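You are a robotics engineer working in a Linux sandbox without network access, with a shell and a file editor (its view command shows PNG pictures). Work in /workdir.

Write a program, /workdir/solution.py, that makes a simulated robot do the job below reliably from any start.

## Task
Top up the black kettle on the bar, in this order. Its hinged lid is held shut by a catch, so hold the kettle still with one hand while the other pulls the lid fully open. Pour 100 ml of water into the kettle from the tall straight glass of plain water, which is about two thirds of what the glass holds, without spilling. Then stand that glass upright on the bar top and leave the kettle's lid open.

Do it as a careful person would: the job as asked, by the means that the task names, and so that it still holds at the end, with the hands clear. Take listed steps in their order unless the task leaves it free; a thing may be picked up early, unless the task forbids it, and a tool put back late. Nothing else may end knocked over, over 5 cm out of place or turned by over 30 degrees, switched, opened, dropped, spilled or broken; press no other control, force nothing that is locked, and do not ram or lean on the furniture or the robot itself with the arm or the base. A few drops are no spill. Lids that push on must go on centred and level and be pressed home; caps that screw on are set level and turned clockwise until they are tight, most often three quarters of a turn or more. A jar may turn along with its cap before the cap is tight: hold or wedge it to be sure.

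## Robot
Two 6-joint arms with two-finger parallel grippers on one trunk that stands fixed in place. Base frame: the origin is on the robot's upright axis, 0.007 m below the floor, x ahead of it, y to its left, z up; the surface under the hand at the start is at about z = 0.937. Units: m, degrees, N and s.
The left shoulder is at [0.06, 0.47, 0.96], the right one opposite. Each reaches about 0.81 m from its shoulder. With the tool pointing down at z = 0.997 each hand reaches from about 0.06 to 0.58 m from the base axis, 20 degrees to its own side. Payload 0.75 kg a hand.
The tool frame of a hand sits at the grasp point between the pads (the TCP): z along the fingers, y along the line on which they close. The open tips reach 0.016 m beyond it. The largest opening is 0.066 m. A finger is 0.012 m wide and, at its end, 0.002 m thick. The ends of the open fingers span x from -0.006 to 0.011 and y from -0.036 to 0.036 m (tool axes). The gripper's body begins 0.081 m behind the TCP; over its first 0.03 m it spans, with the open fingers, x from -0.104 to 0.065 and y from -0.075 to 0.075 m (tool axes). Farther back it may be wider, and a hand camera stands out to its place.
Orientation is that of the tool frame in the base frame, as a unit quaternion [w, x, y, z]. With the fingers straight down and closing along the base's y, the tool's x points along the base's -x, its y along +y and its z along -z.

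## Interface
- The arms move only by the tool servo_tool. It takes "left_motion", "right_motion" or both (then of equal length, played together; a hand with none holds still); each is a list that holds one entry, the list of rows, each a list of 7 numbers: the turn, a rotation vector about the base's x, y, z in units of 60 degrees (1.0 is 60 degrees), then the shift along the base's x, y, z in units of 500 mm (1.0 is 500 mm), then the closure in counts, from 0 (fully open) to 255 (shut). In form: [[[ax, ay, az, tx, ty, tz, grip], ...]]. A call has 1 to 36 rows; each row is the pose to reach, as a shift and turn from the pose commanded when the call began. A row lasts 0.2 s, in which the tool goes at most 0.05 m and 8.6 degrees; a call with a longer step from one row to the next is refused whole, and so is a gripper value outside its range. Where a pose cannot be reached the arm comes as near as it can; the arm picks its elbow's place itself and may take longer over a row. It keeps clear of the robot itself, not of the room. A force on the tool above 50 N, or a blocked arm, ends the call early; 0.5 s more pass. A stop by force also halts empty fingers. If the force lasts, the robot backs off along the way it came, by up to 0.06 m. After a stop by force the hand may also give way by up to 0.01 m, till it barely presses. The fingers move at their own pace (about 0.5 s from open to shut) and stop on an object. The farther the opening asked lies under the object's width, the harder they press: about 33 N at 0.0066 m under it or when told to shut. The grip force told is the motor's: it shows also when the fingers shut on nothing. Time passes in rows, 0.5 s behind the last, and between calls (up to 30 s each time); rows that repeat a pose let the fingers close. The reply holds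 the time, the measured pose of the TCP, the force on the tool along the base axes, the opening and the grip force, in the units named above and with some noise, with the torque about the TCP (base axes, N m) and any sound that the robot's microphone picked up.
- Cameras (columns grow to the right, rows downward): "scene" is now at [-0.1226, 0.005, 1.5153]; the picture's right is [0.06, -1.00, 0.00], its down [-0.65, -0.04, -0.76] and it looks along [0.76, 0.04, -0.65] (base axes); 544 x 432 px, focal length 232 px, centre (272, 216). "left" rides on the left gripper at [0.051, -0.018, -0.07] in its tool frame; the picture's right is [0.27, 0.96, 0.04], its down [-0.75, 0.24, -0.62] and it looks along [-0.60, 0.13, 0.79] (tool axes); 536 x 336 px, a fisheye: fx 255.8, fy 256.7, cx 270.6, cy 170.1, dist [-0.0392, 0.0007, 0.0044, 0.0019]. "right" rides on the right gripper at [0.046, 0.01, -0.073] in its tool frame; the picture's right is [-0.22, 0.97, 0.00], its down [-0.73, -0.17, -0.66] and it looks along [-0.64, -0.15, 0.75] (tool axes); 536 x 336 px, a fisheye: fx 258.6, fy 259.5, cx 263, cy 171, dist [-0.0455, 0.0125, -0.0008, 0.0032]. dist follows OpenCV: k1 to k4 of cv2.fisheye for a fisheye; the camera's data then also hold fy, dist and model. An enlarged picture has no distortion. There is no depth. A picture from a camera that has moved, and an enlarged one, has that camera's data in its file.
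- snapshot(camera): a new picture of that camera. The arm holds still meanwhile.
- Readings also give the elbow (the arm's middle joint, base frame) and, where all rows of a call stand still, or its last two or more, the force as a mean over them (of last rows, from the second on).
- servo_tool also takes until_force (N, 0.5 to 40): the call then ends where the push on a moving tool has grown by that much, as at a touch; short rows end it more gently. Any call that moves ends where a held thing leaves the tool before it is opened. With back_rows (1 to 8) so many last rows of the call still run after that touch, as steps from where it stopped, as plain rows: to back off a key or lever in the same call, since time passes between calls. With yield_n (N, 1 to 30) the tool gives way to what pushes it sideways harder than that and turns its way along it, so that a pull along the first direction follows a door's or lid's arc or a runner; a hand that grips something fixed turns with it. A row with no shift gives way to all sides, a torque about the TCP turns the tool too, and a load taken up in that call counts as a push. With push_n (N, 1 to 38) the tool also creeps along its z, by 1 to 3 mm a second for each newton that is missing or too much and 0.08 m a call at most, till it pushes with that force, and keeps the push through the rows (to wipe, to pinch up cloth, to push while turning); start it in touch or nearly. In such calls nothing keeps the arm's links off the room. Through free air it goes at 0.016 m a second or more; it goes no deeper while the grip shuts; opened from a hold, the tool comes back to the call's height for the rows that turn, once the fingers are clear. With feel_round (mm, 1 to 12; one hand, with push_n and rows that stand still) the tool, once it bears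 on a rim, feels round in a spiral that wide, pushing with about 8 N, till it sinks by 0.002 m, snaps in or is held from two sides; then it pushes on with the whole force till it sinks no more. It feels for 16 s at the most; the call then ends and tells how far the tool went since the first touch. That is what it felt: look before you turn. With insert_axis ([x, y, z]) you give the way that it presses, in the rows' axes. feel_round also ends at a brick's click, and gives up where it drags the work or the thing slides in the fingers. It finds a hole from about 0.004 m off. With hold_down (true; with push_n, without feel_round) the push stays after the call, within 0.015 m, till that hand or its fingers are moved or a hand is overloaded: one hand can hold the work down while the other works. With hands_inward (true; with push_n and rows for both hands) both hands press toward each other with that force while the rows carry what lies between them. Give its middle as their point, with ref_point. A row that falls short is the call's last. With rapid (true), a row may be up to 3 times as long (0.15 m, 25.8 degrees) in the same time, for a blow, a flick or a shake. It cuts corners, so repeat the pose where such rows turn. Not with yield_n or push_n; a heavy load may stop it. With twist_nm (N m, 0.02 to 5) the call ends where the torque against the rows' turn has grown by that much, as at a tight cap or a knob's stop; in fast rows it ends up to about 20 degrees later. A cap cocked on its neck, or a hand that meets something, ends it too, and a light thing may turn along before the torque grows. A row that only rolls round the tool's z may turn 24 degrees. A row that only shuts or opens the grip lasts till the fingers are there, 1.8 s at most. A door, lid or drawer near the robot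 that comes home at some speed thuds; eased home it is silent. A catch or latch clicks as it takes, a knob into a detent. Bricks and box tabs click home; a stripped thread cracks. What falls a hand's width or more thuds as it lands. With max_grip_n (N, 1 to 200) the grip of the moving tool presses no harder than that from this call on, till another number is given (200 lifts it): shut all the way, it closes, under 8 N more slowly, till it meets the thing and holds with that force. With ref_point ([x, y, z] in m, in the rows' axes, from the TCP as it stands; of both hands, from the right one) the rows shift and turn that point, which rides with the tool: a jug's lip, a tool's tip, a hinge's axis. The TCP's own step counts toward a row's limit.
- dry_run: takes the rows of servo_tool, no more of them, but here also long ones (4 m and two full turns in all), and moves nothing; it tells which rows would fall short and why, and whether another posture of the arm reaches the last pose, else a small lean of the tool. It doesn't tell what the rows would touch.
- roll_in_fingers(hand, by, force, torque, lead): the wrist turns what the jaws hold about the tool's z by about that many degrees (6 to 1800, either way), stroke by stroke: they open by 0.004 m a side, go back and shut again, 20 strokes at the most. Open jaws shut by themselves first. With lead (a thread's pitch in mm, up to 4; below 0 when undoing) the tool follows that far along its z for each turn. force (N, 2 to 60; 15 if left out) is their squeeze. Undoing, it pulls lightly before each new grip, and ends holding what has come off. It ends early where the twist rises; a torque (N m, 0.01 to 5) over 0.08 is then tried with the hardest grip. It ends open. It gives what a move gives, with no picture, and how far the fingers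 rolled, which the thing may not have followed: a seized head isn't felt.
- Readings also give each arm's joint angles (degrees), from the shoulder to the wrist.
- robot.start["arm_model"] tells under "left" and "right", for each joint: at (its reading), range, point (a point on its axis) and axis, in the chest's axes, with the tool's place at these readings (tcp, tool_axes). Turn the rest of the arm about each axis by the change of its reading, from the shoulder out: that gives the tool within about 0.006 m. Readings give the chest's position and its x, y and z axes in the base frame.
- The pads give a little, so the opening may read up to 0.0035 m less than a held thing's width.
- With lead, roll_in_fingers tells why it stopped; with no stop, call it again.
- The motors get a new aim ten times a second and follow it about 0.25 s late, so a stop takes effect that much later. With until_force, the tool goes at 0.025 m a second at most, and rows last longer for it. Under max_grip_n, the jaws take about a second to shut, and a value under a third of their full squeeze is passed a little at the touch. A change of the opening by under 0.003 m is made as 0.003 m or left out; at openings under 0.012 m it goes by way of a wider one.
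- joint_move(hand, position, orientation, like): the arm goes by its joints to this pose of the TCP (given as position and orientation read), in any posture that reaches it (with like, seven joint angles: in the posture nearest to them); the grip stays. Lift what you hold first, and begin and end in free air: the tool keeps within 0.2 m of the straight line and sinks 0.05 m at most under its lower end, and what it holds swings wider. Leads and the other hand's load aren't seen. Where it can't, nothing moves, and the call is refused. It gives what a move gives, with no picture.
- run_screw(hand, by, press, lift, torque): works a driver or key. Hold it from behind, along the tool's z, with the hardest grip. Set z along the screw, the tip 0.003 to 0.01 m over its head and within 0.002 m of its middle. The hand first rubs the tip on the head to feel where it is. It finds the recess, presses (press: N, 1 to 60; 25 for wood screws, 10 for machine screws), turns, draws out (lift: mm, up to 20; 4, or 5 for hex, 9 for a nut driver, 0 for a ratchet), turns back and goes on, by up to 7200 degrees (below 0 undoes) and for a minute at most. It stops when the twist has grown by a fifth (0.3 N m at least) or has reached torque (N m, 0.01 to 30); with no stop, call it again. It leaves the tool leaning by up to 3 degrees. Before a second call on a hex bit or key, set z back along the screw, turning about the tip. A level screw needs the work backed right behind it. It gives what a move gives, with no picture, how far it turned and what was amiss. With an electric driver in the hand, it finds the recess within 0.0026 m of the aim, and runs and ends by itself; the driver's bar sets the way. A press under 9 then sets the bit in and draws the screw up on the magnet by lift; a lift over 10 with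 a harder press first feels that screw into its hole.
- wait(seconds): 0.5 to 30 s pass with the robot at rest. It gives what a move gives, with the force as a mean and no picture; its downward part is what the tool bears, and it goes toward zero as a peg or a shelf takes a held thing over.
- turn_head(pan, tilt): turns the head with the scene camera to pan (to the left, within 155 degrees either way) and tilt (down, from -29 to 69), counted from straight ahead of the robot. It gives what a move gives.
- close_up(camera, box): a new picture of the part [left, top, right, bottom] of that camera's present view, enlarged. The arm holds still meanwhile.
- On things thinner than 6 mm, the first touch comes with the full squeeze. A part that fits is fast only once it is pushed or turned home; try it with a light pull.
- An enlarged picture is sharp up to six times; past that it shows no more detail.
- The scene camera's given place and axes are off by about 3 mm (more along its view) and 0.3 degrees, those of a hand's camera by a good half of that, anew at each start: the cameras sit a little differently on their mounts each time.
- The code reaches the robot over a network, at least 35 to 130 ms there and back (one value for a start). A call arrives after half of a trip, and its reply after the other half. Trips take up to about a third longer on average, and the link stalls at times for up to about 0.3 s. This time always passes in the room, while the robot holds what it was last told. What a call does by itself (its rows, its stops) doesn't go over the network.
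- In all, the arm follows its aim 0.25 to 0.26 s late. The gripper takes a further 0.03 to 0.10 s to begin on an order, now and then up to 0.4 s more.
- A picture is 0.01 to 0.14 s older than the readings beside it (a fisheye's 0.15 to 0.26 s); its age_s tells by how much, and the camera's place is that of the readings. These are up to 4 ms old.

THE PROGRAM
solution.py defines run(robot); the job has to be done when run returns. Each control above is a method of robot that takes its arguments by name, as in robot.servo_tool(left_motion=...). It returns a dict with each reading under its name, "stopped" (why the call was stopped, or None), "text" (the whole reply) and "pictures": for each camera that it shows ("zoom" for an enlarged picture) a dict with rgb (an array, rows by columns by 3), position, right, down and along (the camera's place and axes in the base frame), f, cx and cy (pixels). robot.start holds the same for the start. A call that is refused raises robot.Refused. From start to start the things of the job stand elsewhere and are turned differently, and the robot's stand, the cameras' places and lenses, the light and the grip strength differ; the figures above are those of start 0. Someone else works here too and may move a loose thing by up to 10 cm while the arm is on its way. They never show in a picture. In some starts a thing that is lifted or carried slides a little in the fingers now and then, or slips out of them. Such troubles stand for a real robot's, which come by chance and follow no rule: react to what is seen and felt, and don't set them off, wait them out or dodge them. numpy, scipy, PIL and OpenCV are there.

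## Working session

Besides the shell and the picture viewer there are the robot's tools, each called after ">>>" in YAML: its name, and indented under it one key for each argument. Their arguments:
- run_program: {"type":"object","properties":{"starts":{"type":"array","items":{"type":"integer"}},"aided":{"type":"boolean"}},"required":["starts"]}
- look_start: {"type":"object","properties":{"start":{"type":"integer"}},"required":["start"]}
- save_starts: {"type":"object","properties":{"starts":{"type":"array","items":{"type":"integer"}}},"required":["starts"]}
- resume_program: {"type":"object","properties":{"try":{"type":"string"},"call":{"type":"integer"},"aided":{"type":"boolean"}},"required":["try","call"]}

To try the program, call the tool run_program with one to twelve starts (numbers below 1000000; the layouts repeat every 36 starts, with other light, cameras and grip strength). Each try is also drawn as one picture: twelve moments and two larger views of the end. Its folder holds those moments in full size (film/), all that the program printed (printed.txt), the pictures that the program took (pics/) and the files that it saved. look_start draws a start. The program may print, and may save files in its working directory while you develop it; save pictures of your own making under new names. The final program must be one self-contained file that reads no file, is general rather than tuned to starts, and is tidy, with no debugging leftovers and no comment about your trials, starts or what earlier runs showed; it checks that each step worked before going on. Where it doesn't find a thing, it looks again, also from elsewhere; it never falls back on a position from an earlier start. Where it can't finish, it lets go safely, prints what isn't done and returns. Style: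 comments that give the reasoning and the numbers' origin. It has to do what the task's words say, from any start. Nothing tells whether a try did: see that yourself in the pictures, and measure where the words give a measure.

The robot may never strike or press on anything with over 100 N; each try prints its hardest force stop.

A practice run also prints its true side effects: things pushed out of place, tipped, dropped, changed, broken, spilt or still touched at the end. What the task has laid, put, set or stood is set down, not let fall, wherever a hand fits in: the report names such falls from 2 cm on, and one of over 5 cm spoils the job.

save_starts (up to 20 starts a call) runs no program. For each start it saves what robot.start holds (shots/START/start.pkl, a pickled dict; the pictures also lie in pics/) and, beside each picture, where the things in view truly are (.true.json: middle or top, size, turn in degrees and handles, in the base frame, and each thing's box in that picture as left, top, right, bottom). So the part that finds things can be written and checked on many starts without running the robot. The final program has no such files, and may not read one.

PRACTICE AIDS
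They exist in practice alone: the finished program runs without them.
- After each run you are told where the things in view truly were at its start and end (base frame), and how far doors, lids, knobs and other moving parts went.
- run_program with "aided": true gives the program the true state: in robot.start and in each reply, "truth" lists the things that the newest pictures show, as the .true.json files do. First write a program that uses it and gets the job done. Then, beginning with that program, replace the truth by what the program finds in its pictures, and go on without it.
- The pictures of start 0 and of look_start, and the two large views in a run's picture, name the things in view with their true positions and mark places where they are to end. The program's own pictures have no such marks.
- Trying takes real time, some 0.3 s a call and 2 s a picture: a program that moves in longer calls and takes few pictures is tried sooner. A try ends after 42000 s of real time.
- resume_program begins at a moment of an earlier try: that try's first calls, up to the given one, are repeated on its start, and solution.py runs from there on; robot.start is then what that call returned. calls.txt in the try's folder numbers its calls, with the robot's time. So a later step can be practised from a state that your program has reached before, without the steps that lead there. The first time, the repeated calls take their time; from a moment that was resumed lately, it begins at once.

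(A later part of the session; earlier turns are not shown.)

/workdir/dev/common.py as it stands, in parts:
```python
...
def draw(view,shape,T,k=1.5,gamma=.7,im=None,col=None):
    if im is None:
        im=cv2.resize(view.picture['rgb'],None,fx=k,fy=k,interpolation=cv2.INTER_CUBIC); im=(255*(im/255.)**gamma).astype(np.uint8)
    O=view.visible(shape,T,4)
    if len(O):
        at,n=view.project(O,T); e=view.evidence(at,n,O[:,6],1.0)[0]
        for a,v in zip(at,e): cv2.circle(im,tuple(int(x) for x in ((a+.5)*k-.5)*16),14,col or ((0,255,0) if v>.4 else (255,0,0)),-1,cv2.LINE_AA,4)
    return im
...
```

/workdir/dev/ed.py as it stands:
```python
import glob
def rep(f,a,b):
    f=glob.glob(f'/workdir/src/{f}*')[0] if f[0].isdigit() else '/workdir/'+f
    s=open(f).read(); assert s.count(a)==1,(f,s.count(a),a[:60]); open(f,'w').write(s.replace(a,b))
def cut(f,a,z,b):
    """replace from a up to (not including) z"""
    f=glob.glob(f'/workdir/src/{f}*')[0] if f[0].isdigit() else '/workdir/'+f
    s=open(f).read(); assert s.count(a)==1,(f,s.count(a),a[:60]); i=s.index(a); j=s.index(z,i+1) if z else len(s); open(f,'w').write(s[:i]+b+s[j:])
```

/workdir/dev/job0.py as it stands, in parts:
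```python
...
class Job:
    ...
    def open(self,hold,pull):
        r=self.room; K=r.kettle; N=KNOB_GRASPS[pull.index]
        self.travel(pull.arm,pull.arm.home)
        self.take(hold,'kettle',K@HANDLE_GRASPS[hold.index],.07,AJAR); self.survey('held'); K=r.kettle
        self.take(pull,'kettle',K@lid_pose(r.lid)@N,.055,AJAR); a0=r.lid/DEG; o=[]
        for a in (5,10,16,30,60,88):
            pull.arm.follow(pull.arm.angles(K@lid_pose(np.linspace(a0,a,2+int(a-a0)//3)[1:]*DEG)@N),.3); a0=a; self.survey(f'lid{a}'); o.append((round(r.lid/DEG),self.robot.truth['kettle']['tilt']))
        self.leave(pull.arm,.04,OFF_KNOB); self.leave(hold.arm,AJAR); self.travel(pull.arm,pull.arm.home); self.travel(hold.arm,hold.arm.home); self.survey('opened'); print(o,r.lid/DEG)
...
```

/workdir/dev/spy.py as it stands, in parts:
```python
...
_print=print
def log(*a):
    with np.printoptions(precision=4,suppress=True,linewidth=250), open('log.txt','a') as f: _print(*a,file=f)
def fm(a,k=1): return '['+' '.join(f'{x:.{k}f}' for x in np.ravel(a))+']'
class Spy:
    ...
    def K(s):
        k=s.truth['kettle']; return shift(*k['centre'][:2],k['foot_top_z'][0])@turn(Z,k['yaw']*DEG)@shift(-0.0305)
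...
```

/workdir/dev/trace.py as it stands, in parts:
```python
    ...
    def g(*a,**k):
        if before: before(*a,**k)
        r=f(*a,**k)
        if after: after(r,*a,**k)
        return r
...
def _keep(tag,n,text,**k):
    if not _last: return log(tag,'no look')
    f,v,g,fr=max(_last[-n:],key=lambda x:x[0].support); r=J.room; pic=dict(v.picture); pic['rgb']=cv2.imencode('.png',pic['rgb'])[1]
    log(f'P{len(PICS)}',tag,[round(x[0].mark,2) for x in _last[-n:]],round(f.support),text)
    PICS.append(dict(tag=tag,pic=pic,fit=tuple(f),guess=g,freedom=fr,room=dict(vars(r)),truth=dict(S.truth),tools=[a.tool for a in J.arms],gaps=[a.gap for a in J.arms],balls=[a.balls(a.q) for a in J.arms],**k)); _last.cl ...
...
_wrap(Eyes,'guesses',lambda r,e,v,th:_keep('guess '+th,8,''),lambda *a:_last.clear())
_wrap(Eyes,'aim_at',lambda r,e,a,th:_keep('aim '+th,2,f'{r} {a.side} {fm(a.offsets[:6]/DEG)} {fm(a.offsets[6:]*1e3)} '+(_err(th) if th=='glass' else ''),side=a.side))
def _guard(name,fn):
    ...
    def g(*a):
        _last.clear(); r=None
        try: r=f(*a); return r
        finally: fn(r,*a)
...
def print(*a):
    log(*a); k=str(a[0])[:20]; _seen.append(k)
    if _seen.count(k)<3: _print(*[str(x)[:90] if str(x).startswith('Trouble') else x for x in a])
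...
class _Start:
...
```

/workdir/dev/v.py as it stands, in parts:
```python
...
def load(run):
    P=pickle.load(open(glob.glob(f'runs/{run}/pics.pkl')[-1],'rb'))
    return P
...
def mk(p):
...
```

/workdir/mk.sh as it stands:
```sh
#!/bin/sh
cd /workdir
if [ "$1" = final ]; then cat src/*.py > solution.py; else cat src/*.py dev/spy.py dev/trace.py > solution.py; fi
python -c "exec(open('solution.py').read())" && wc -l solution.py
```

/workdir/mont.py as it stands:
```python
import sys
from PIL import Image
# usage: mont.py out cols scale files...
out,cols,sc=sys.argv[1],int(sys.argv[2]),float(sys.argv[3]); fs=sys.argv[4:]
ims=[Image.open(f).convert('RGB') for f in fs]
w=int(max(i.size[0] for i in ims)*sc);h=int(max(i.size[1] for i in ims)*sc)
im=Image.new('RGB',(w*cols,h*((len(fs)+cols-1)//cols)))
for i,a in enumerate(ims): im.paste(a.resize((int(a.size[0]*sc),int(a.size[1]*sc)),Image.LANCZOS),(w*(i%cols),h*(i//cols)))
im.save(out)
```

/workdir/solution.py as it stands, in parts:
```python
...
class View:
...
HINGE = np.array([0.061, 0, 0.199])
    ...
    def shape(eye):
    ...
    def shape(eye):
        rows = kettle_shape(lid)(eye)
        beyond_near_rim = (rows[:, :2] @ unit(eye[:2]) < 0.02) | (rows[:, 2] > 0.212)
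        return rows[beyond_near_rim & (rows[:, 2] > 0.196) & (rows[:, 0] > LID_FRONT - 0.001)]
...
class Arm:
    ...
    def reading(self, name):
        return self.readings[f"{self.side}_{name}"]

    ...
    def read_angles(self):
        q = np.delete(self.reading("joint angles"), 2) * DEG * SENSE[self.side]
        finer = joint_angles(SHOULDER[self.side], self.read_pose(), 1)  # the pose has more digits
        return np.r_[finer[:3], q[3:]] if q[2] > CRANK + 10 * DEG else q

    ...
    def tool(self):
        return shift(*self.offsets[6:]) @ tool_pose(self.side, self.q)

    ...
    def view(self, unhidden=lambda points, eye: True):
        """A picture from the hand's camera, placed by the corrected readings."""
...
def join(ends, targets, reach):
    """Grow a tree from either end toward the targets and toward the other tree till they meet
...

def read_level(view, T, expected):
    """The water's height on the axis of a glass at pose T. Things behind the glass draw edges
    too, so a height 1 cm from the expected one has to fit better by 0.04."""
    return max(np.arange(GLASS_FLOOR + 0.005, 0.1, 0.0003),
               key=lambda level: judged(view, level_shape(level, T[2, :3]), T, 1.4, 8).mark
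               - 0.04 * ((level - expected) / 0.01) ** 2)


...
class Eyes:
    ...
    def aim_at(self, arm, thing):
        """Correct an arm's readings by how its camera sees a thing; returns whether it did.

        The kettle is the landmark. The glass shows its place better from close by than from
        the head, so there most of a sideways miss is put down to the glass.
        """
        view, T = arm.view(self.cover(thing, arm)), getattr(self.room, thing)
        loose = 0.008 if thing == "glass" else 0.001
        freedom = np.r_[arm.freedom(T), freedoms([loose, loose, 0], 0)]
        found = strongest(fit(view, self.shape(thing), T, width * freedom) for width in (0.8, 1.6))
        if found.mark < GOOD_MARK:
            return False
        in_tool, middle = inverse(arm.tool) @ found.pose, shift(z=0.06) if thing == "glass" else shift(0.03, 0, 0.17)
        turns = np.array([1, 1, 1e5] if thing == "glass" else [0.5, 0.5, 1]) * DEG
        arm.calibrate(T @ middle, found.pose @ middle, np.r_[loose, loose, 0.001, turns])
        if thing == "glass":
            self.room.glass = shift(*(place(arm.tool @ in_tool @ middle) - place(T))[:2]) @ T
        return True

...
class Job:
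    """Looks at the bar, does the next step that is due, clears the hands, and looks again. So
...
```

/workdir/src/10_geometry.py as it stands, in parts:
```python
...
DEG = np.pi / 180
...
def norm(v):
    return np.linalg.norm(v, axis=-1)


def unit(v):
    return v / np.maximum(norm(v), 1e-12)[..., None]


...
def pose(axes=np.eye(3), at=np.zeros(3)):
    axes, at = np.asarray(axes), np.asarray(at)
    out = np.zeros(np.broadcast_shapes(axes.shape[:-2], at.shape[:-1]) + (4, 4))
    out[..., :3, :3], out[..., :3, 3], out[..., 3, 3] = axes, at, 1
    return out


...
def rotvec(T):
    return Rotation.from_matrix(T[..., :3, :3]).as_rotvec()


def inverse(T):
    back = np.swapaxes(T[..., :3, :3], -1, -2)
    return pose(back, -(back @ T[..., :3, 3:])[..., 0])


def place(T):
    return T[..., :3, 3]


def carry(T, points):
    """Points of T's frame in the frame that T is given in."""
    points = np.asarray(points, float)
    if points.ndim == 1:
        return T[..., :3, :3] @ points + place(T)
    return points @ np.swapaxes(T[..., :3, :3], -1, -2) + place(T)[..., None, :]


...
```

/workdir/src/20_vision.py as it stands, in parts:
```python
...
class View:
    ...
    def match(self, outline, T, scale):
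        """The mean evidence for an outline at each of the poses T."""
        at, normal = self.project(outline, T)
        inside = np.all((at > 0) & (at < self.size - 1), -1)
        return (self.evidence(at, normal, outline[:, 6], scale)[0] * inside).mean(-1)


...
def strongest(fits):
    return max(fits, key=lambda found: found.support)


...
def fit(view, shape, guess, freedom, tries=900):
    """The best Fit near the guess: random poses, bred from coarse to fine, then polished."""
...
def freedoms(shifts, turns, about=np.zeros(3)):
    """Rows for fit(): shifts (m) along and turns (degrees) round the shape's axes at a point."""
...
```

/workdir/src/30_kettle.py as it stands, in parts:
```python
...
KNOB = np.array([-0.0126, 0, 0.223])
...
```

View /workdir/pics/a.png

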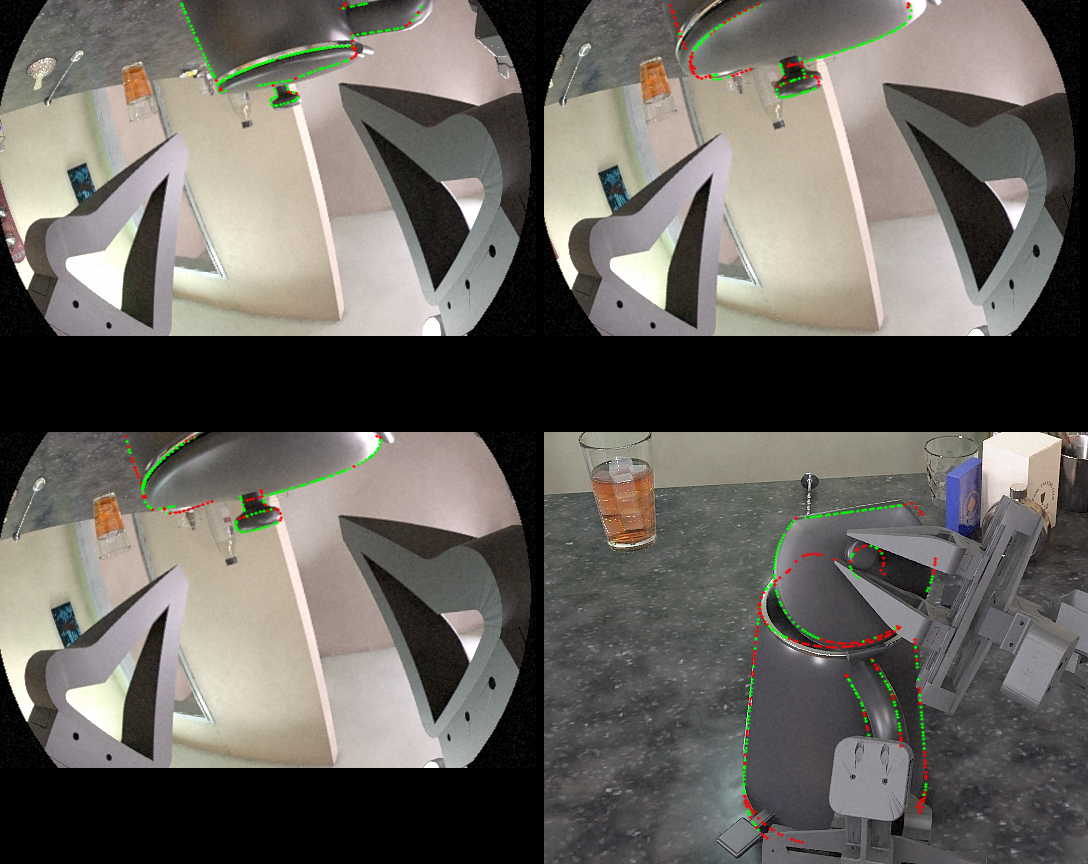

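```bash
cd /workdir && cat > dev/a19.py <<'E'
exec(open('dev/v.py').read().split("if __name__")[0])
P=load('042_start162'); ims=[]
for i in (20,21,28,29,37,45,53,63):
    p=P[i]; v,sh,r=mk(p); T=p['fit'][0]; tool=p['tools'][1]
    f=strongest(fit(v,sh,T,freedoms(s,a,KNOB),3000) for s,a in((.002,2),(.004,4),(.004,8)))
    cam=inverse(v.camera)
    print(i,round(p['fit'][1],2),round(p['fit'][2]),'->',round(f.mark,2),round(f.support),(carry(cam@f.pose,KNOB)-carry(cam@T,KNOB))*1e3,rotvec(inverse(T)@f.pose)/DEG,'vs guess',(carry(cam@f.pose,KNOB)-carry(cam@p['guess'],KNOB))*1e3,rotvec(inverse(p['guess'])@f.pose)/DEG)
    if i==21: ims=[draw(v,sh,x,3)[:380,300:1300] for x in(p['guess'],f.pose)]
cv2.imwrite('pics/a.png',np.vstack(ims)[...,::-1])
E
python dev/a19.py; grep -A8 'def sheet' dev/common.py
```

```text
20 0.74 105 -> 0.75 112 [ 0.6  4.4 -2.7] [-2.9  1.3  2.6] vs guess [  3.6  -1.8 -12. ] [-2.2  1.3  3.5]
21 0.53 50 -> 0.56 55 [-0.5 -0.1  0.1] [-0.1 -0.3 -2.2] vs guess [-4.1 -2.8  1.4] [ 0.2 -0.6 -2.1]
28 0.77 118 -> 0.8 118 [ 0.5  2.2 -1.4] [-1.5  0.9  0.9] vs guess [  4.9   7.7 -10.3] [-1.9  0.9  1.2]
29 0.54 55 -> 0.54 53 [ 0.2 -0.3  0.8] [ 0.  -0.5  5.1] vs guess [-2.2 -3.3  7.3] [ 0.6 -0.6  5.5]
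37 0.54 54 -> 0.54 53 [-0.2 -0.2  0.8] [ 0.2 -0.2  0.6] vs guess [-3.6 -2.6  6.1] [ 0.7 -0.2  0.8]
45 0.63 65 -> 0.63 69 [0.1 0.1 0.2] [-0.4  0.5 -0.1] vs guess [-1.6  0.9 -7.8] [-1.6  0.6 -0.4]
53 0.67 78 -> 0.68 77 [ 0.1 -0.1  0.3] [-0.4  0.3 -0.2] vs guess [-2.3 -0.4 -4.1] [-1.4  0.8 -0.5]
63 0.56 57 -> 0.61 64 [-0.7 -0.7 -3.2] [-2.3  0.8  1. ] vs guess [-0.9  2.3 -4.1] [-2.5  2.3  0.6]
def sheet(ims,cols,f='pics/a.png'):
    h=max(i.shape[0] for i in ims);w=max(i.shape[1] for i in ims)
    o=np.zeros((h*((len(ims)+cols-1)//cols),w*cols,3),np.uint8)
    for i,a in enumerate(ims): o[h*(i//cols):h*(i//cols)+a.shape[0],w*(i%cols):w*(i%cols)+a.shape[1]]=a
    cv2.imwrite(f,o[...,::-1])
```

View /workdir/pics/a.png

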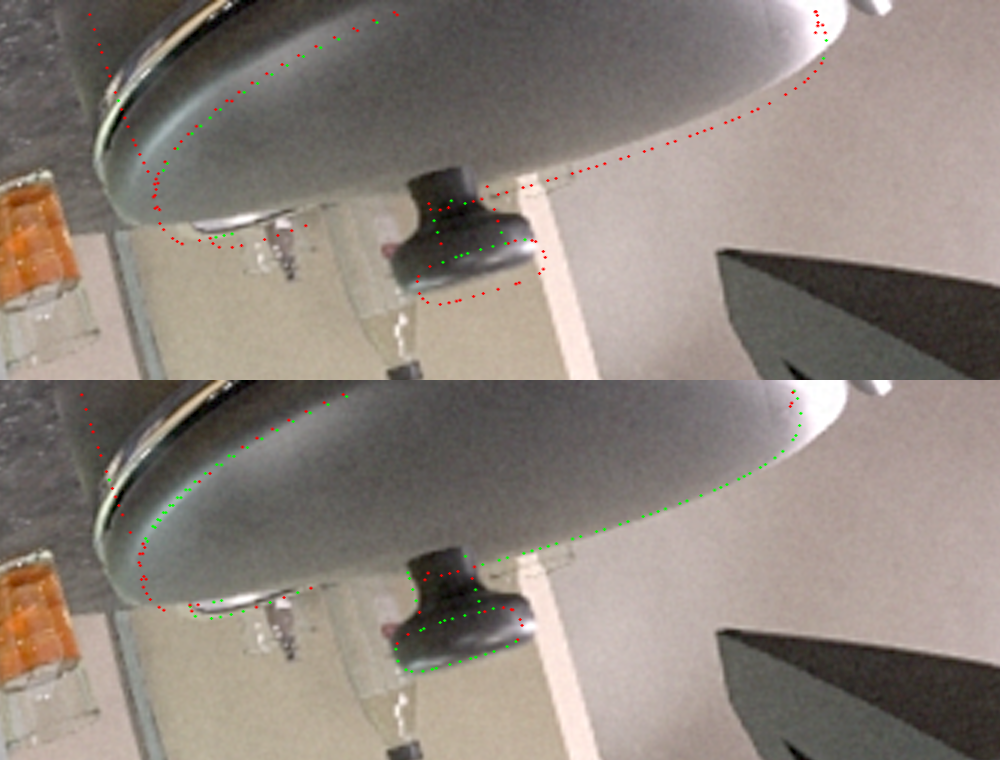

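```bash
cd /workdir; cat > dev/a19.py <<'E'
exec(open('dev/v.py').read().split("if __name__")[0])
P=load('042_start162'); ims=[]
for i in (20,21,28,29,44,45,62,63):
    p=P[i]; v,sh,r=mk(p); T=p['fit'][0]; tool=p['tools'][1]; d=unit(v.eye-carry(T,KNOB))
    fs=[fit(v,sh,pose(at=d*k)@T,freedoms(.003,2.5,KNOB),1500) for k in(0,.007,.014,.021,.028)]; f=strongest(fs)
    cam=inverse(tool)
    print(i,round(p['fit'][1],2),round(p['fit'][2]),'->',[round(x.support) for x in fs],round(f.mark,2),(carry(cam@f.pose,KNOB)-carry(cam@T,KNOB))*1e3,'vs guess',(carry(cam@f.pose,KNOB)-carry(cam@p['guess'],KNOB))*1e3,rotvec(inverse(p['guess'])@f.pose)/DEG)
    if i in(20,21): ims+=[draw(v,sh,f.pose,3)[:380,300:1300]]
cv2.imwrite('pics/a.png',np.vstack(ims)[...,::-1])
E
python dev/a19.py; grep 'aim kettle.*right' runs/042_start162/log.txt | cut -c1-120
```

```text
20 0.74 105 -> [109, 117, 120, 120, 95] 0.77 [  1.6   2.4 -15. ] vs guess [ 10.7   8.5 -19. ] [-1.2  0.5  0.5]
21 0.53 50 -> [52, 71, 74, 77, 62] 0.68 [  4.9   3.1 -15. ] vs guess [  7.3   0.1 -12.3] [-0.9  0.4  0.5]
28 0.77 118 -> [116, 116, 99, 84, 71] 0.79 [-1.   0.4 -2.9] vs guess [ -1.5   4.9 -13.4] [-1.9  1.   1. ]
29 0.54 55 -> [49, 69, 70, 78, 67] 0.69 [  4.9   2.8 -12.8] vs guess [ 4.3  0.  -5.9] [-1.2  0.6  0.2]
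44 0.75 109 -> [120, 127, 117, 90, 79] 0.78 [-0.7  0.6 -5. ] vs guess [-0.4  4.7 -9.1] [-2.   0.9  0.9]
45 0.63 65 -> [68, 74, 72, 25, 26] 0.67 [ 0.   0.4 -0.8] vs guess [ 4.4  0.1 -7.8] [-1.4  0.9 -1.6]
62 0.7 97 -> [98, 114, 105, 83, 66] 0.74 [-1.4  0.7 -3.9] vs guess [-4.5  2.4 -1.7] [-1.7  1.6  0.4]
63 0.56 57 -> [59, 61, 59, 49, 24] 0.6 [ 2.6  0.4 -2.8] vs guess [ 0.9 -0.3 -5.3] [-2.4  2.4 -0.3]
P5 aim kettle [0.65, 0.7] 74 True right [-1.2 0.2 0.1 -2.3 -1.5 0.0] [-1.4 -3.5 -4.4] 
P6 aim kettle [0.64, 0.64] 79 True right [-1.0 0.2 0.1 -2.1 -1.4 0.3] [-3.5 -0.2 -3.3] 
P20 aim kettle [0.68, 0.74] 105 True right [-1.2 0.3 -0.1 -1.7 -0.9 0.5] [-0.5 5.2 -0.5] 
P21 aim kettle [0.53, 0.53] 50 True right [-1.1 0.2 -0.1 -1.6 -0.8 0.6] [-3.1 4.3 0.6] 
P28 aim kettle [0.69, 0.77] 118 True right [-1.0 0.2 -0.1 -1.8 -0.5 0.7] [2.3 11.0 -2.4] 
P29 aim kettle [0.52, 0.54] 55 True right [-1.0 0.1 -0.2 -1.7 -0.5 0.9] [-1.7 6.7 -2.4] 
P36 aim kettle [0.74, 0.77] 114 True right [-1.0 0.1 -0.2 -1.9 -0.3 0.9] [1.9 10.8 -3.9] 
P37 aim kettle [0.54, 0.54] 54 True right [-0.9 -0.0 -0.2 -1.8 -0.3 1.1] [-2.0 7.5 -3.4] 
P44 aim kettle [0.75, 0.76] 109 True right [-0.9 -0.0 -0.2 -1.9 0.0 1.1] [1.4 9.6 -4.6] 
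P45 aim kettle [0.52, 0.63] 65 True right [-0.8 0.1 -0.2 -2.2 0.0 1.0] [3.4 15.4 -1.1] 
P52 aim kettle [0.79, 0.8] 119 True right [-0.8 0.1 -0.1 -2.4 0.2 1.2] [2.9 12.3 -2.1] 
P53 aim kettle [0.65, 0.67] 78 True right [-0.7 0.2 -0.1 -2.8 0.1 1.2] [3.3 15.4 1.7] 
P62 aim kettle [0.69, 0.7] 97 True right [-0.7 0.2 -0.1 -2.9 0.3 1.3] [2.9 12.6 1.0] 
P63 aim kettle [0.53, 0.56] 57 True right [-0.7 0.3 -0.0 -3.0 -0.1 1.6] [3.3 13.4 1.9] 
P68 aim kettle [0.67, 0.7] 108 True right [-0.3 0.2 -0.1 -3.7 0.5 2.2] [4.5 12.5 2.3] 
P69 aim kettle [0.72, 0.68] 123 True right [-0.2 0.2 -0.1 -3.7 0.7 2.3] [4.8 10.6 2.9] 
P97 aim kettle [0.74, 0.76] 155 True right [0.1 -0.1 0.3 -3.9 1.2 2.3] [3.3 12.3 3.3] 
P98 aim kettle [0.77, 0.78] 160 True right [0.2 -0.1 0.3 -3.9 1.3 2.4] [4.3 13.1 4.1] 
```

View /workdir/pics/a.png

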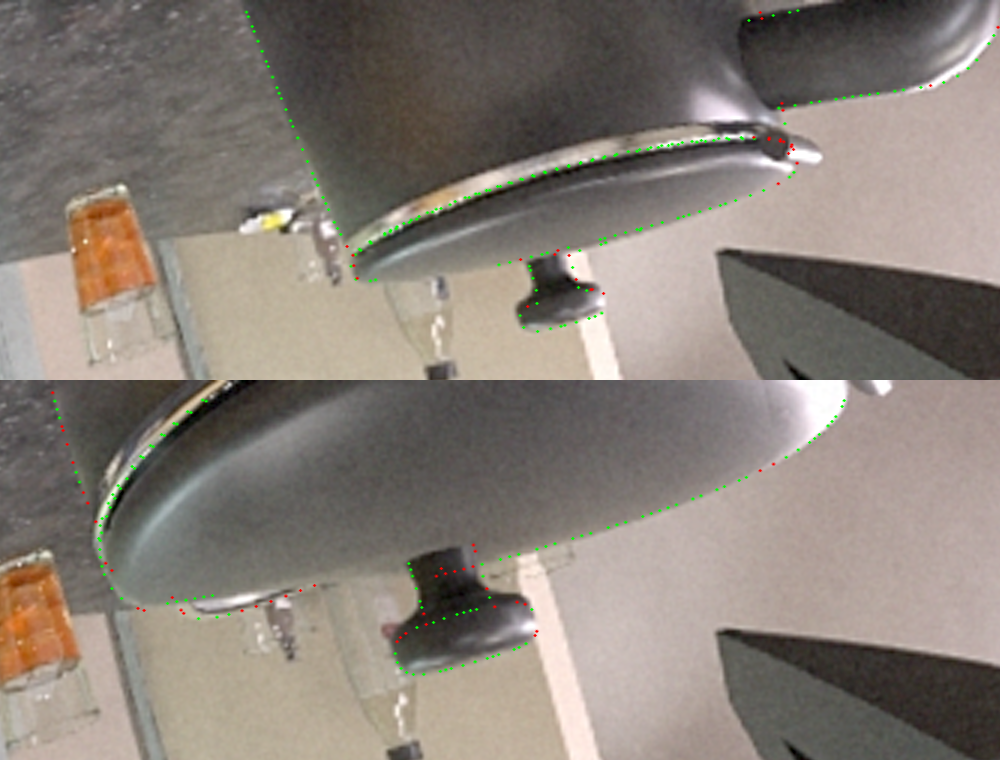

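```bash
cd /workdir; cat > dev/a20.py <<'E'
exec(open('dev/v.py').read().split("if __name__")[0])
def one(f):
    R=[]
    for i,p in enumerate(pickle.load(open(f,'rb'))):
        if p['tag']!='aim kettle': continue
        v,sh,r=mk(p); T=p['fit'][0]; tool=p['tools'][p['side']=='right']; t=time.process_time()
        knob=carry(inverse(T),place(tool))[2]>.2; pt=KNOB if knob else np.array([.125,0,.1]); d=unit(v.eye-carry(T,pt))
        fs=[fit(v,sh,pose(at=d*k)@T,freedoms(.003,2,pt),900) for k in(-.016,-.008,0,.008,.016)]; g=strongest(fs)
        R.append((f[5:-9],i,knob,p['fit'][1],p['fit'][2],g.mark,g.support,*(carry(inverse(tool)@g.pose,pt)-carry(inverse(tool)@T,pt))*1e3,norm(rotvec(inverse(T)@g.pose))/DEG,time.process_time()-t))
    return R
if __name__=='__main__':
    import multiprocessing as mp
    R=sum(mp.Pool(2).map(one,sorted(glob.glob('runs/04[12]*/pics.pkl'))),[]); pickle.dump(R,open('/tmp/a20.pkl','wb'))
    A=np.array([r[2:] for r in R],float)
    for k in(0,1): print(k,(A[:,0]==k).sum()); m=A[A[:,0]==k]; print(np.percentile(np.c_[m[:,1]*100,m[:,4]/m[:,2]*100,m[:,5:]],[0,10,50,90,100],axis=0))
    for r in R:
        if r[6]>1.2*r[4]: print(r[0][-3:],r[1],r[2],np.array(r[3:-1])*[100,1,100,1,1,1,1,1])
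E
time OMP_NUM_THREADS=1 python dev/a20.py
```

```text
0 154
[[ 62.6  92.   -4.7  -2.1 -16.6   0.    1.9]
 [ 66.8  98.2  -2.   -0.3  -1.8   0.1   2.1]
 [ 73.1 101.1   0.    0.    0.3   0.5   2.3]
 [ 84.7 107.9   1.8   0.4   3.4   1.5   2.6]
 [ 93.2 124.6   5.1   2.9  13.2   5.4   2.8]]
1 47
[[ 52.9  89.6  -1.8  -1.7 -14.6   0.1   1.9]
 [ 57.3  97.1  -0.9  -0.4  -4.3   0.4   2. ]
 [ 71.  102.   -0.    0.   -0.7   1.3   2.1]
 [ 76.5 117.2   1.9   1.3   1.8   2.1   2.3]
 [ 79.2 148.9   4.9   3.    5.    3.1   2.5]]
134 19 True [61.7 56.9 70.3 68.4  1.1 -0.3 -3.3  2. ]
140 29 False [ 67.6 118.5  70.1 147.6   1.5   2.4  -0.4   1.2]
162 6 False [63.9 78.5 67.  96.7 -2.  -2.1 13.2  5.4]
162 21 True [ 52.9  50.2  68.9  74.7   4.9   3.  -14.6   1.5]
162 29 True [ 54.2  55.5  64.2  70.1   4.9   2.7 -12.3   2.2]
162 37 True [ 54.4  54.   67.3  71.9   4.4   3.  -11.5   1.7]
real	3m59.933s
user	7m36.536s
sys	0m1.888s
```

```bash
cd /workdir && cat > dev/a21.py <<'E'
import re,glob,sys,numpy as np
S={'l':np.array([.06,.47]),'r':np.array([.06,-.47])}
for f in sorted(sum((glob.glob(f'runs/{p}/log.txt') for p in sys.argv[1:]),[])):
    o=None
    for l in open(f):
        m=re.match(r'  #\d+ (\w) t\S+ \[(.*?)\] F \[(.*?)\] gap ([\d.]+) ([\d.]+)',l)
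        if m: last=m
        if l.startswith('OPEN'): o=[f[5:-8].replace('_start',':'),l.split()[4][1:-7]]
        if l.startswith('CATCH'):
            p=np.array(last[2].split(),float); F=np.array(last[3].split(),float); r=p[:2]-S[last[1]]; n=np.hypot(*r); r/=n
            if len(o)==2: o+=[f'r{n:.2f} g{last[4][3:]} {last[5][:2]}N']
            o.append(f'{l.split()[2]}({F[:2]@r:.0f},{F[2]:.0f})')
        if o and len(o)>2 and l.startswith(('SWING','Trouble')): print(*o,l[0]); o=None
E
python dev/a21.py '039*' '04*'
```

```text
039:115 252,22 r0.45 g2 25N 0(1,-13) 0(10,-7) 0(4,-15) 6(7,-15) S
039:122 270,16 r0.57 g204 33N 1(11,-9) 2(5,-15) 1(-5,-23) 2(0,-21) 2(-11,-32) 2(-10,-32) 4(-7,-31) 18(7,-25) S
039:124 240,22 r0.62 g205 33N 1(-15,-18) 1(-16,-20) 11(-15,-20) S
039:124 120,22 r0.54 g203 32N 1(-2,-17) 1(9,-12) 2(3,-16) 3(12,-14) 7(8,-18) 7(9,-19) 9(8,-20) 11(3,-25) S
039:124 240,22 r0.58 g202 33N 4(-2,-16) S
039:124 240,22 r0.59 g204 33N 4(-4,-14) S
039:125 102,16 r0.59 g221 33N 0(11,-6) 0(-0,-14) 0(-8,-22) 1(-5,-21) 7(7,-21) S
039:127 108,16 r0.55 g211 32N 1(-0,-9) 3(3,-15) 4(5,-16) 5(10,-15) 6(1,-21) 7(2,-24) 9(1,-25) 12(-0,-28) S
039:129 120,22 r0.57 g226 32N 1(6,-10) 1(13,-7) 3(-0,-15) 6(14,-12) 8(3,-20) S
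039:133 240,22 r0.62 g212 24N 1(-8,-13) 2(1,-9) 3(-13,-24) 20(-6,-16) S
040:114 96,16 r0.64 g22 32N 1(-4,-16) 6(3,-13) S
040:124 114,16 r0.69 g211 32N 0(-15,-18) 1(-12,-17) 11(-2,-18) S
040:127 114,16 r0.55 g207 33N 0(5,-7) 2(-2,-10) 4(6,-16) 6(-1,-22) 7(12,-15) 8(18,-16) 8(1,-23) 10(7,-20) 12(-5,-26) S
040:2 240,22 r0.56 g202 33N 0(-4,-9) 1(-16,-21) 11(-5,-16) S
041:134 120,22 r0.58 g221 28N 1(-6,-17) 0(6,-13) 0(4,-17) 1(-0,-22) 1(9,-18) 1(0,-23) 9(1,-23) 14(-8,-28) S
041:135 114,22 r0.60 g219 33N 0(15,-2) 0(-5,-17) 1(-5,-17) 1(-3,-18) 1(-9,-23) 9(1,-20) S
041:136 102,16 r0.60 g221 29N 0(10,-11) 1(-1,-17) 6(-1,-20) S
041:137 240,22 r0.50 g221 21N 0(3,-15) 1(4,-16) 1(-2,-20) 4(4,-11) 14(3,-18) S
041:139 108,16 r0.61 g223 23N 1(14,-4) 7(23,-3) S
041:140 96,16 r0.55 g212 32N 0(1,-15) -1(-5,-21) 0(1,-18) 5(-1,-21) 8(-1,-23) S
041:140 96,16 r0.64 g202 32N 2(-0,-14) 4(-2,-16) S
041:142 246,16 r0.50 g221 29N 0(-1,-12) 0(6,-13) 1(9,-14) 1(5,-17) 1(2,-20) 6(19,-15) 8(12,-20) 9(12,-21) 11(19,-19) S
042:140 96,16 r0.64 g205 33N 0(-5,-17) 0(-8,-21) 6(-0,-18) S
042:149 246,22 r0.53 g207 32N 0(-7,-15) 15(-6,-12) S
042:153 276,16 r0.60 g222 23N 0(-5,-13) 1(-19,-22) 2(-24,-25) 15(-5,-18) S
042:159 240,22 r0.57 g213 33N 0(-7,-12) 0(-9,-16) 0(-16,-20) 10(-0,-18) S
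042:162 240,22 r0.60 g184 23N 1(-8,-12) 1(-10,-17) 2(-24,-26) 3(-32,-33) T
042:162 240,22 r0.60 g192 23N 1(-11,-20) 1(-7,-20) 2(-11,-26) T
042:162 240,22 r0.60 g191 22N 1(9,-10) 0(0,-17) 1(-25,-33) T
042:162 240,22 r0.59 g226 23N 1(-6,-12) 1(-11,-17) 1(-17,-23) T
042:162 240,22 r0.59 g217 22N 1(-3,-16) 1(-8,-21) 2(-16,-30) 5(-10,-26) 8(-22,-35) S
042:162 240,22 r0.59 g206 22N 6(-7,-15) S
042:166 252,22 r0.41 g226 33N 0(1,-14) 8(2,-12) S
042:168 282,22 r0.57 g224 33N -1(-7,-12) 0(5,-10) 0(-0,-13) 7(-17,-23) S
```

```bash
cd /workdir && for r in 039_start122 039_start124 039_start127 040_start127 041_start134 041_start142 039_start129 042_start153; do echo $r $(grep 'CATCH\|SWING' runs/$r/log.txt | awk '/CATCH/{printf "%s:%s/t%s/%s ",$2,$3,$5,$6} /SWING/{print $(NF-2),$NF; exit}'); done; grep -n 'CATCH' runs/042_start162/log.txt | sed -n '14,19p'; ls runs/042_start162/pics | wc -l; grep -n -B3 'CATCH 18 8' runs/042_start162/log.txt | cut -c1-100; grep -B3 'CATCH 2[47] ' runs/041_start142/log.txt | cut -c1-100;  ls runs/042_start162/pics | head -8
```

```text
039_start122 6:1/t0/0.1 9:2/t1/0.1 12:1/t1/0.1 15:2/t1/0.1 18:2/t1/0.2 21:2/t2/0.2 24:4/t2/0.2 27:18/t0/16.5 82.0 0
039_start124 6:1/t0/0.1 9:1/t0/2.3 12:11/t0/9.8 82.0 1
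039_start127 6:1/t0/0.4 9:3/t0/2.4 12:4/t0/3.0 15:5/t0/3.9 18:6/t0/5.4 21:7/t0/6.2 24:9/t0/7.3 27:12/t0/9.8 82.0 0
040_start127 6:0/t0/0.2 9:2/t0/1.6 12:4/t0/2.8 15:6/t0/4.8 18:7/t0/5.8 21:8/t0/6.8 24:8/t0/7.2 27:10/t0/8.2 30:12/t1/11.1 82.0 0
041_start134 6:1/t0/0.1 9:0/t0/0.1 12:0/t0/0.1 15:1/t0/0.1 18:1/t0/0.1 21:1/t0/0.3 24:9/t0/7.7 27:14/t0/11.8 82.0 0
041_start142 6:0/t0/0.1 9:0/t0/0.1 12:1/t0/0.1 15:1/t0/0.1 18:1/t0/0.2 21:6/t0/4.5 24:8/t0/6.8 27:9/t0/7.7 30:11/t0/8.5 82.0 2
039_start129 6:1/t0/0.1 9:1/t0/0.2 12:3/t0/2.9 15:6/t0/4.2 18:8/t0/6.2 82.0 1
042_start153 6:0/t0/0.1 9:1/t0/0.2 12:2/t0/1.9 15:15/t0/13.0 82.0 1
291:CATCH 6 1 17 0 0.1
295:CATCH 9 1 23 0 0.1
299:CATCH 12 2 35 0 0.1
303:CATCH 15 5 29 1 0.1
307:CATCH 18 8 42 1 0.1
357:CATCH 6 6 17 0 7.5
260
304-  #298 l t591.4 [0.423 -0.117 1.001] F [11 7 12] gap 0.0154 23.2  
305-  #299 r t592.8 [0.526 -0.101 1.164] F [-22 -8 -35] gap 0.0206 19.8  
306-TRUTH  K [0.487, -0.099, 1.023] -171.0 1 lid 0.1 G [0.693, 0.313, 0.999] 0
307:CATCH 18 8 42 1 0.1
  #82 l t149.4 [0.399 0.009 0.997] F [5 -24 13] gap 0.0162 28.6  
  #83 r t150.9 [0.413 -0.107 1.150] F [-2 18 -20] gap 0.0216 28.9  
TRUTH  K [0.408, -0.062, 1.019] 95.0 0 lid 6.8 G [0.626, 0.31, 0.996] 0
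CATCH 24 8 27 0 6.8
  #85 l t152.4 [0.399 0.009 0.997] F [12 -31 15] gap 0.0162 28.6  
  #86 r t153.8 [0.414 -0.107 1.151] F [-1 18 -21] gap 0.0215 29.1  
TRUTH  K [0.408, -0.062, 1.019] 95.0 0 lid 7.7 G [0.626, 0.31, 0.996] 0
CATCH 27 9 27 0 7.7
000_left.json
000_left.png
000_right.json
000_right.png
000_scene.json
000_scene.png
004_zoom.json
004_zoom.png
```

```bash
cd /workdir && python - <<'E'
exec(open('dev/ed.py').read())
rep('80','''        found = strongest(fit(view, self.shape(thing), T, width * freedom) for width in (0.8, 1.6))
        if found.mark''','''        found = strongest(fit(view, self.shape(thing), T, width * freedom) for width in (0.8, 1.6))
        if thing == "kettle":
            found = fit_in_depth(view, self.shape(thing), found)
        if found.mark''')
rep('65','''def read_level(''','''def fit_in_depth(view, shape, found):
    """Glints run just inside the kettle's edges and can hold an outline that is too small. So
    try it nearer and farther too, and change over for an eighth more support."""
    nearer = unit(view.eye - carry(found.pose, HINGE))
    rival = strongest(fit(view, shape, pose(at=step * nearer) @ found.pose, freedoms(0.003, 2, HINGE))
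                      for step in (-0.016, -0.008, 0, 0.008, 0.016))
    return rival if rival.support > 1.12 * found.support else found


def read_level(''')
rep('dev/trace.py',"_keep('aim '+th,2,","_keep('aim '+th,2 if th=='glass' else 7,")
E
./mk.sh; echo "STOP=lambda j:j.room.lid>1 or OUT.count('O')>1" >> solution.py
```

```text
1970 solution.py
```

>>> run_program:
  starts: [162]
  aided: true

```text
start 162: the program ran to its end; ended at 347 s after 152 calls; force stops 0; side effects: kettle was pushed out of place; picture: runs/043_start162/film.png
truly, at the start (base frame, m): kettle middle [0.573, -0.18, 1.022], turned -77.0 degrees; kettle lid middle [0.567, -0.153, 1.123], turned to -0.0 degrees (shut 0.0, open 82.0); tall glass middle [0.693, 0.313, 0.999], turned -83.0 degrees; bar top top [0.781, 0.019, 0.924], turned -96.0 degrees; kettle switch middle [0.484, -0.225, 0.946], turned to -0.0 degrees (shut 0.0, open 14.0); light switch rocker middle [0.573, -0.724, 1.287], turned to 7.0 degrees (shut -7.0, open 7.0)
truly, at the end (base frame, m): kettle middle [0.481, -0.107, 1.022], turned -167.0 degrees; kettle lid middle [0.46, -0.112, 1.181], turned to 82.0 degrees (shut 0.0, open 82.0); tall glass middle [0.693, 0.313, 0.999], turned -83.0 degrees; bar top top [0.781, 0.019, 0.924], turned -96.0 degrees
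truly, parts that move: kettle lid turns from 0 (shut) to 82 (open) degrees: -0 at the start, -0 to 82 on the way, 82 at the end; kettle switch turns from 0 (shut) to 14 (open) degrees: -0 at the start, -0 to -0 on the way, 0 at the end; light switch rocker turns from -7 (shut) to 7 (open) degrees: 7 at the start, 7 to 7 on the way, 7 at the end; gift box lid turns from 0 (shut) to 170 (open) degrees: -0 at the start, -0 to -0 on the way, -0 at the end; right bar cupboard drawer slides from 0 (shut) to 455 (open) mm: 0 at the start, 0 to 0 on the way, 0 at the end; top left bar cupboard drawer slides from 0 (shut) to 455 (open) mm: 0 at the start, 0 to 0 on the way, 0 at the end
Not done: 0 ml are poured, not 100; the kettle is not in its place.
r-90 O O [] scene [73.4]
```

```bash
cd /workdir && grep 'aim kettle.*right\|CATCH\|SWING\|OPEN' runs/043_start162/log.txt | cut -c1-140; python dev/a21.py '043*'; grep -B6 -m1 'CATCH' runs/043_start162/log.txt | cut -c1-80; ls runs/043_start162/pics/*zoom.png | sed 's/.*\///' | tr '\n' ' '
```

```text
P5 aim kettle [0.66, 0.7, 0.64, 0.71, 0.71, 0.7, 0.68] 79 True right [-1.2 0.2 0.2 -2.2 -1.6 0.1] [-1.6 -3.6 -4.7] 
P6 aim kettle [0.64, 0.65, 0.59, 0.66, 0.68, 0.67, 0.63] 86 True right [-1.1 0.2 0.2 -2.0 -1.4 0.4] [-3.6 -0.0 -3.8] 
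OPEN left (140,12,z0.08) 0.98 (240,22,z0.23) 0.92
P20 aim kettle [0.66, 0.73, 0.66, 0.73, 0.71, 0.74, 0.78] 123 True right [-2.0 0.5 -0.1 -2.6 -1.5 0.5] [2.4 20.7 1.9] 
P21 aim kettle [0.63, 0.64, 0.62, 0.64, 0.65, 0.65, 0.66] 69 True right [-2.0 0.5 -0.1 -2.7 -1.6 0.6] [1.8 24.4 5.5] 
CATCH 6 1 24 0 0.1
CATCH 9 2 25 0 0.1
CATCH 12 2 32 0 0.1
CATCH 15 7 28 1 0.2
SWING [-0.6 -0.8 -0.7 1.1 0.2 -1.2] 61.5 tilt 7
OPEN left (140,12,z0.08) 0.98 (240,22,z0.23) 0.92
P29 aim kettle [0.72, 0.73, 0.67, 0.71, 0.73, 0.72, 0.69] 106 True right [-1.9 0.5 -0.1 -2.8 -0.8 0.7] [5.9 20.7 3.4] 
P30 aim kettle [0.54, 0.58, 0.54, 0.58, 0.55, 0.6, 0.6] 63 True right [-1.9 0.6 -0.0 -2.9 -1.2 1.2] [5.2 21.7 4.3] 
CATCH 6 7 12 0 8.4
SWING [-0.2 -0.6 -0.2 0.8 0.5 0.8] 82.0 tilt 3
SWING [-0.1 1.7 0.8 0.5 0.4 -0.6] 82.0 tilt 2
SWING [0.2 1.8 0.7 0.0 0.2 -0.8] 80.9 tilt 2
043:162 240,22 r0.59 g223 22N 1(-12,-20) 2(-10,-22) 2(-15,-28) 7(-9,-26) S
043:162 240,22 r0.58 g211 22N 7(-1,-12) S
  #67 r t156.6 [0.503 -0.150 1.184] F [-8 -4 -1] gap 0.0456 0.1  
  #68 r t157.6 [0.506 -0.143 1.173] F [2 -1 6] gap 0.0456 0.0  
  #69 r t159.2 [0.516 -0.103 1.159] F [-17 -9 -5] gap 0.0456 0.3  
  #70 r t160.4 [0.519 -0.104 1.159] F [-3 -4 0] gap 0.0223 23.2  
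  #71 l t161.8 [0.416 -0.131 1.002] F [13 -18 10] gap 0.0161 23.3  
  #72 r t163.3 [0.518 -0.104 1.160] F [-11 -5 -20] gap 0.0223 22.4  
CATCH 6 1 24 0 0.1
004_zoom.png 005_zoom.png 006_zoom.png 008_zoom.png 014_zoom.png 032_zoom.png 034_zoom.png 037_zoom.png 039_zoom.png 042_zoom.png 044_zoom.png 047_zoom.png 048_zoom.png 058_zoom.png 059_zoom.png 063_zoom.png 080_zoom.png 096_zoom.png 100_zoom.png 103_zoom.png 108_zoom.png 109_zoom.png 125_zoom.png 126_zoom.png 130_zoom.png 145_zoom.png 162_zoom.png 163_zoom.png 165_zoom.png 166_zoom.png 168_zoom.png 169_zoom.png 184_zoom.png 185_zoom.png 
```

```bash
cd /workdir && P=runs/043_start162/pics; python mont.py pics/a.png 2 0.9 $P/096_zoom.png $P/103_zoom.png $P/108_zoom.png $P/162_zoom.png; sed -n '/CATCH 15 7/,/SWING/p' runs/043_start162/log.txt | cut -c1-100
```

```text
CATCH 15 7 28 1 0.2
  #82 l t173.9 [0.420 -0.129 1.005] F [-4 24 3] gap 0.0161 23.4  
  #83 r t181.7 [0.475 -0.127 1.202] F [23 10 3] gap 0.0199 22.8  
  #84 r t185.7 [0.434 -0.141 1.215] F [8 3 17] gap 0.0201 22.6  
TRUTH  K [0.468, -0.112, 1.027] -168.0 7 lid 61.5 G [0.693, 0.313, 0.999] 0
SWING [-0.6 -0.8 -0.7 1.1 0.2 -1.2] 61.5 tilt 7
```

View /workdir/pics/a.png

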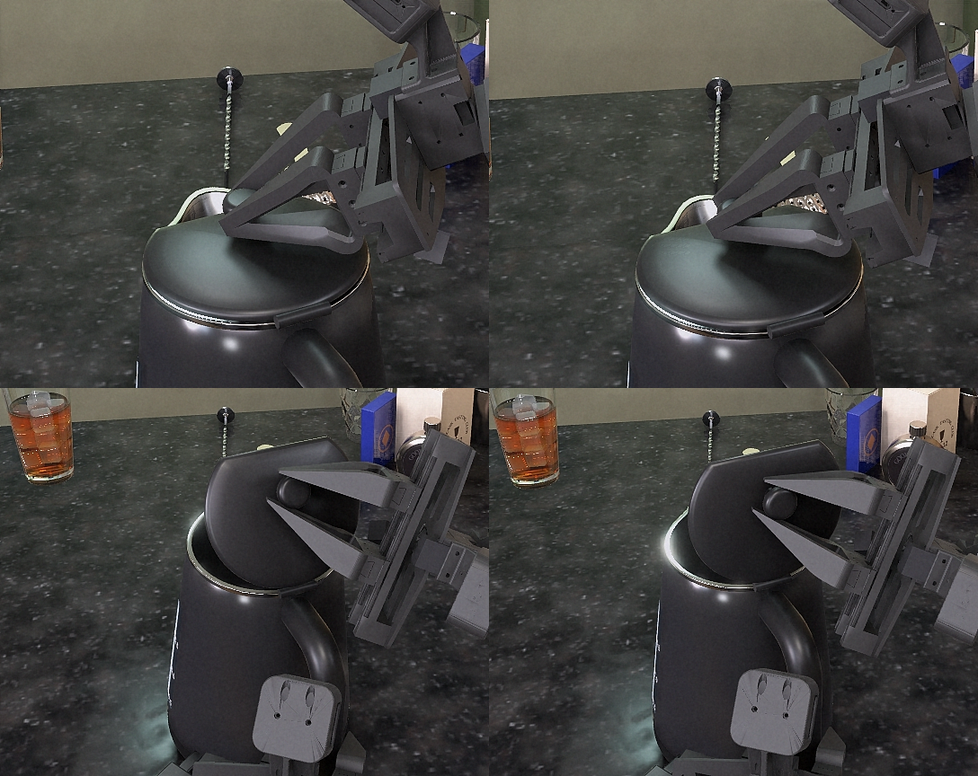

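```bash
cd /workdir && sed -n '66,74p' runs/043_start162/calls.txt | cut -c1-100; cat > dev/e1.py <<'E'
import pickle,sys,glob,numpy as np
run,recipe=sys.argv[1:3]
M=pickle.load(open(f'runs/{run}/moves.pkl','rb')); aim={}; cl={}
for side,q,aims,load,c,F in M:
    aim[side]=aims[-1].tolist(); cl[side]=c
    if cl.get('left')==255 and cl.get('right')==255: break
s=''.join(open(f).read() for f in sorted(glob.glob('src/*.py'))+['dev/spy.py','dev/trace.py'])
s+=f'''
def run(robot):
    global S,J
    S=Spy(_Start(robot)); J=Job(S); aim={aim}
    for a in J.arms: a.aim=np.array(aim[a.side]); a.closure=255
    opener,holder=J.arms[::{1 if side=='left' else -1}]; K=S.K(); back,hinge=K[:3,:2].T
    shut,starts=opener.tool,(holder.read_angles(),opener.read_angles())
    for force in range(6,40,3):
        {recipe}
        d=opener.tool@inverse(shut)
        _print(force,fm((place(opener.tool)-place(shut))@K[:3,:3]*1e3),fm(rotvec(d)@K[:3,:3]/DEG),'F',fm(np.array(opener.reading('contact_force'))@K[:3,:3],0),fm((opener.aim-opener.read_angles())/DEG),S.truth['kettle']['tilt'],S.truth['kettle lid']['now'])
        if S.truth['kettle lid']['now']>4 or opener.gap<.01: break
'''
open('solution.py','w').write(s)
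E
python dev/e1.py 043_start162 "holder.strain(starts[0], force * (0.4 * back - 0.3 * Z)); opener.strain(starts[1], force * (Z - 0.4 * back), 0*hinge)"
```

```text
66 152.4 s snapshot
67 156.6 s servo_tool
68 157.6 s servo_tool
69 159.2 s servo_tool
70 160.4 s servo_tool
71 161.8 s servo_tool
72 163.3 s servo_tool
73 164.8 s servo_tool
74 166.2 s servo_tool
```

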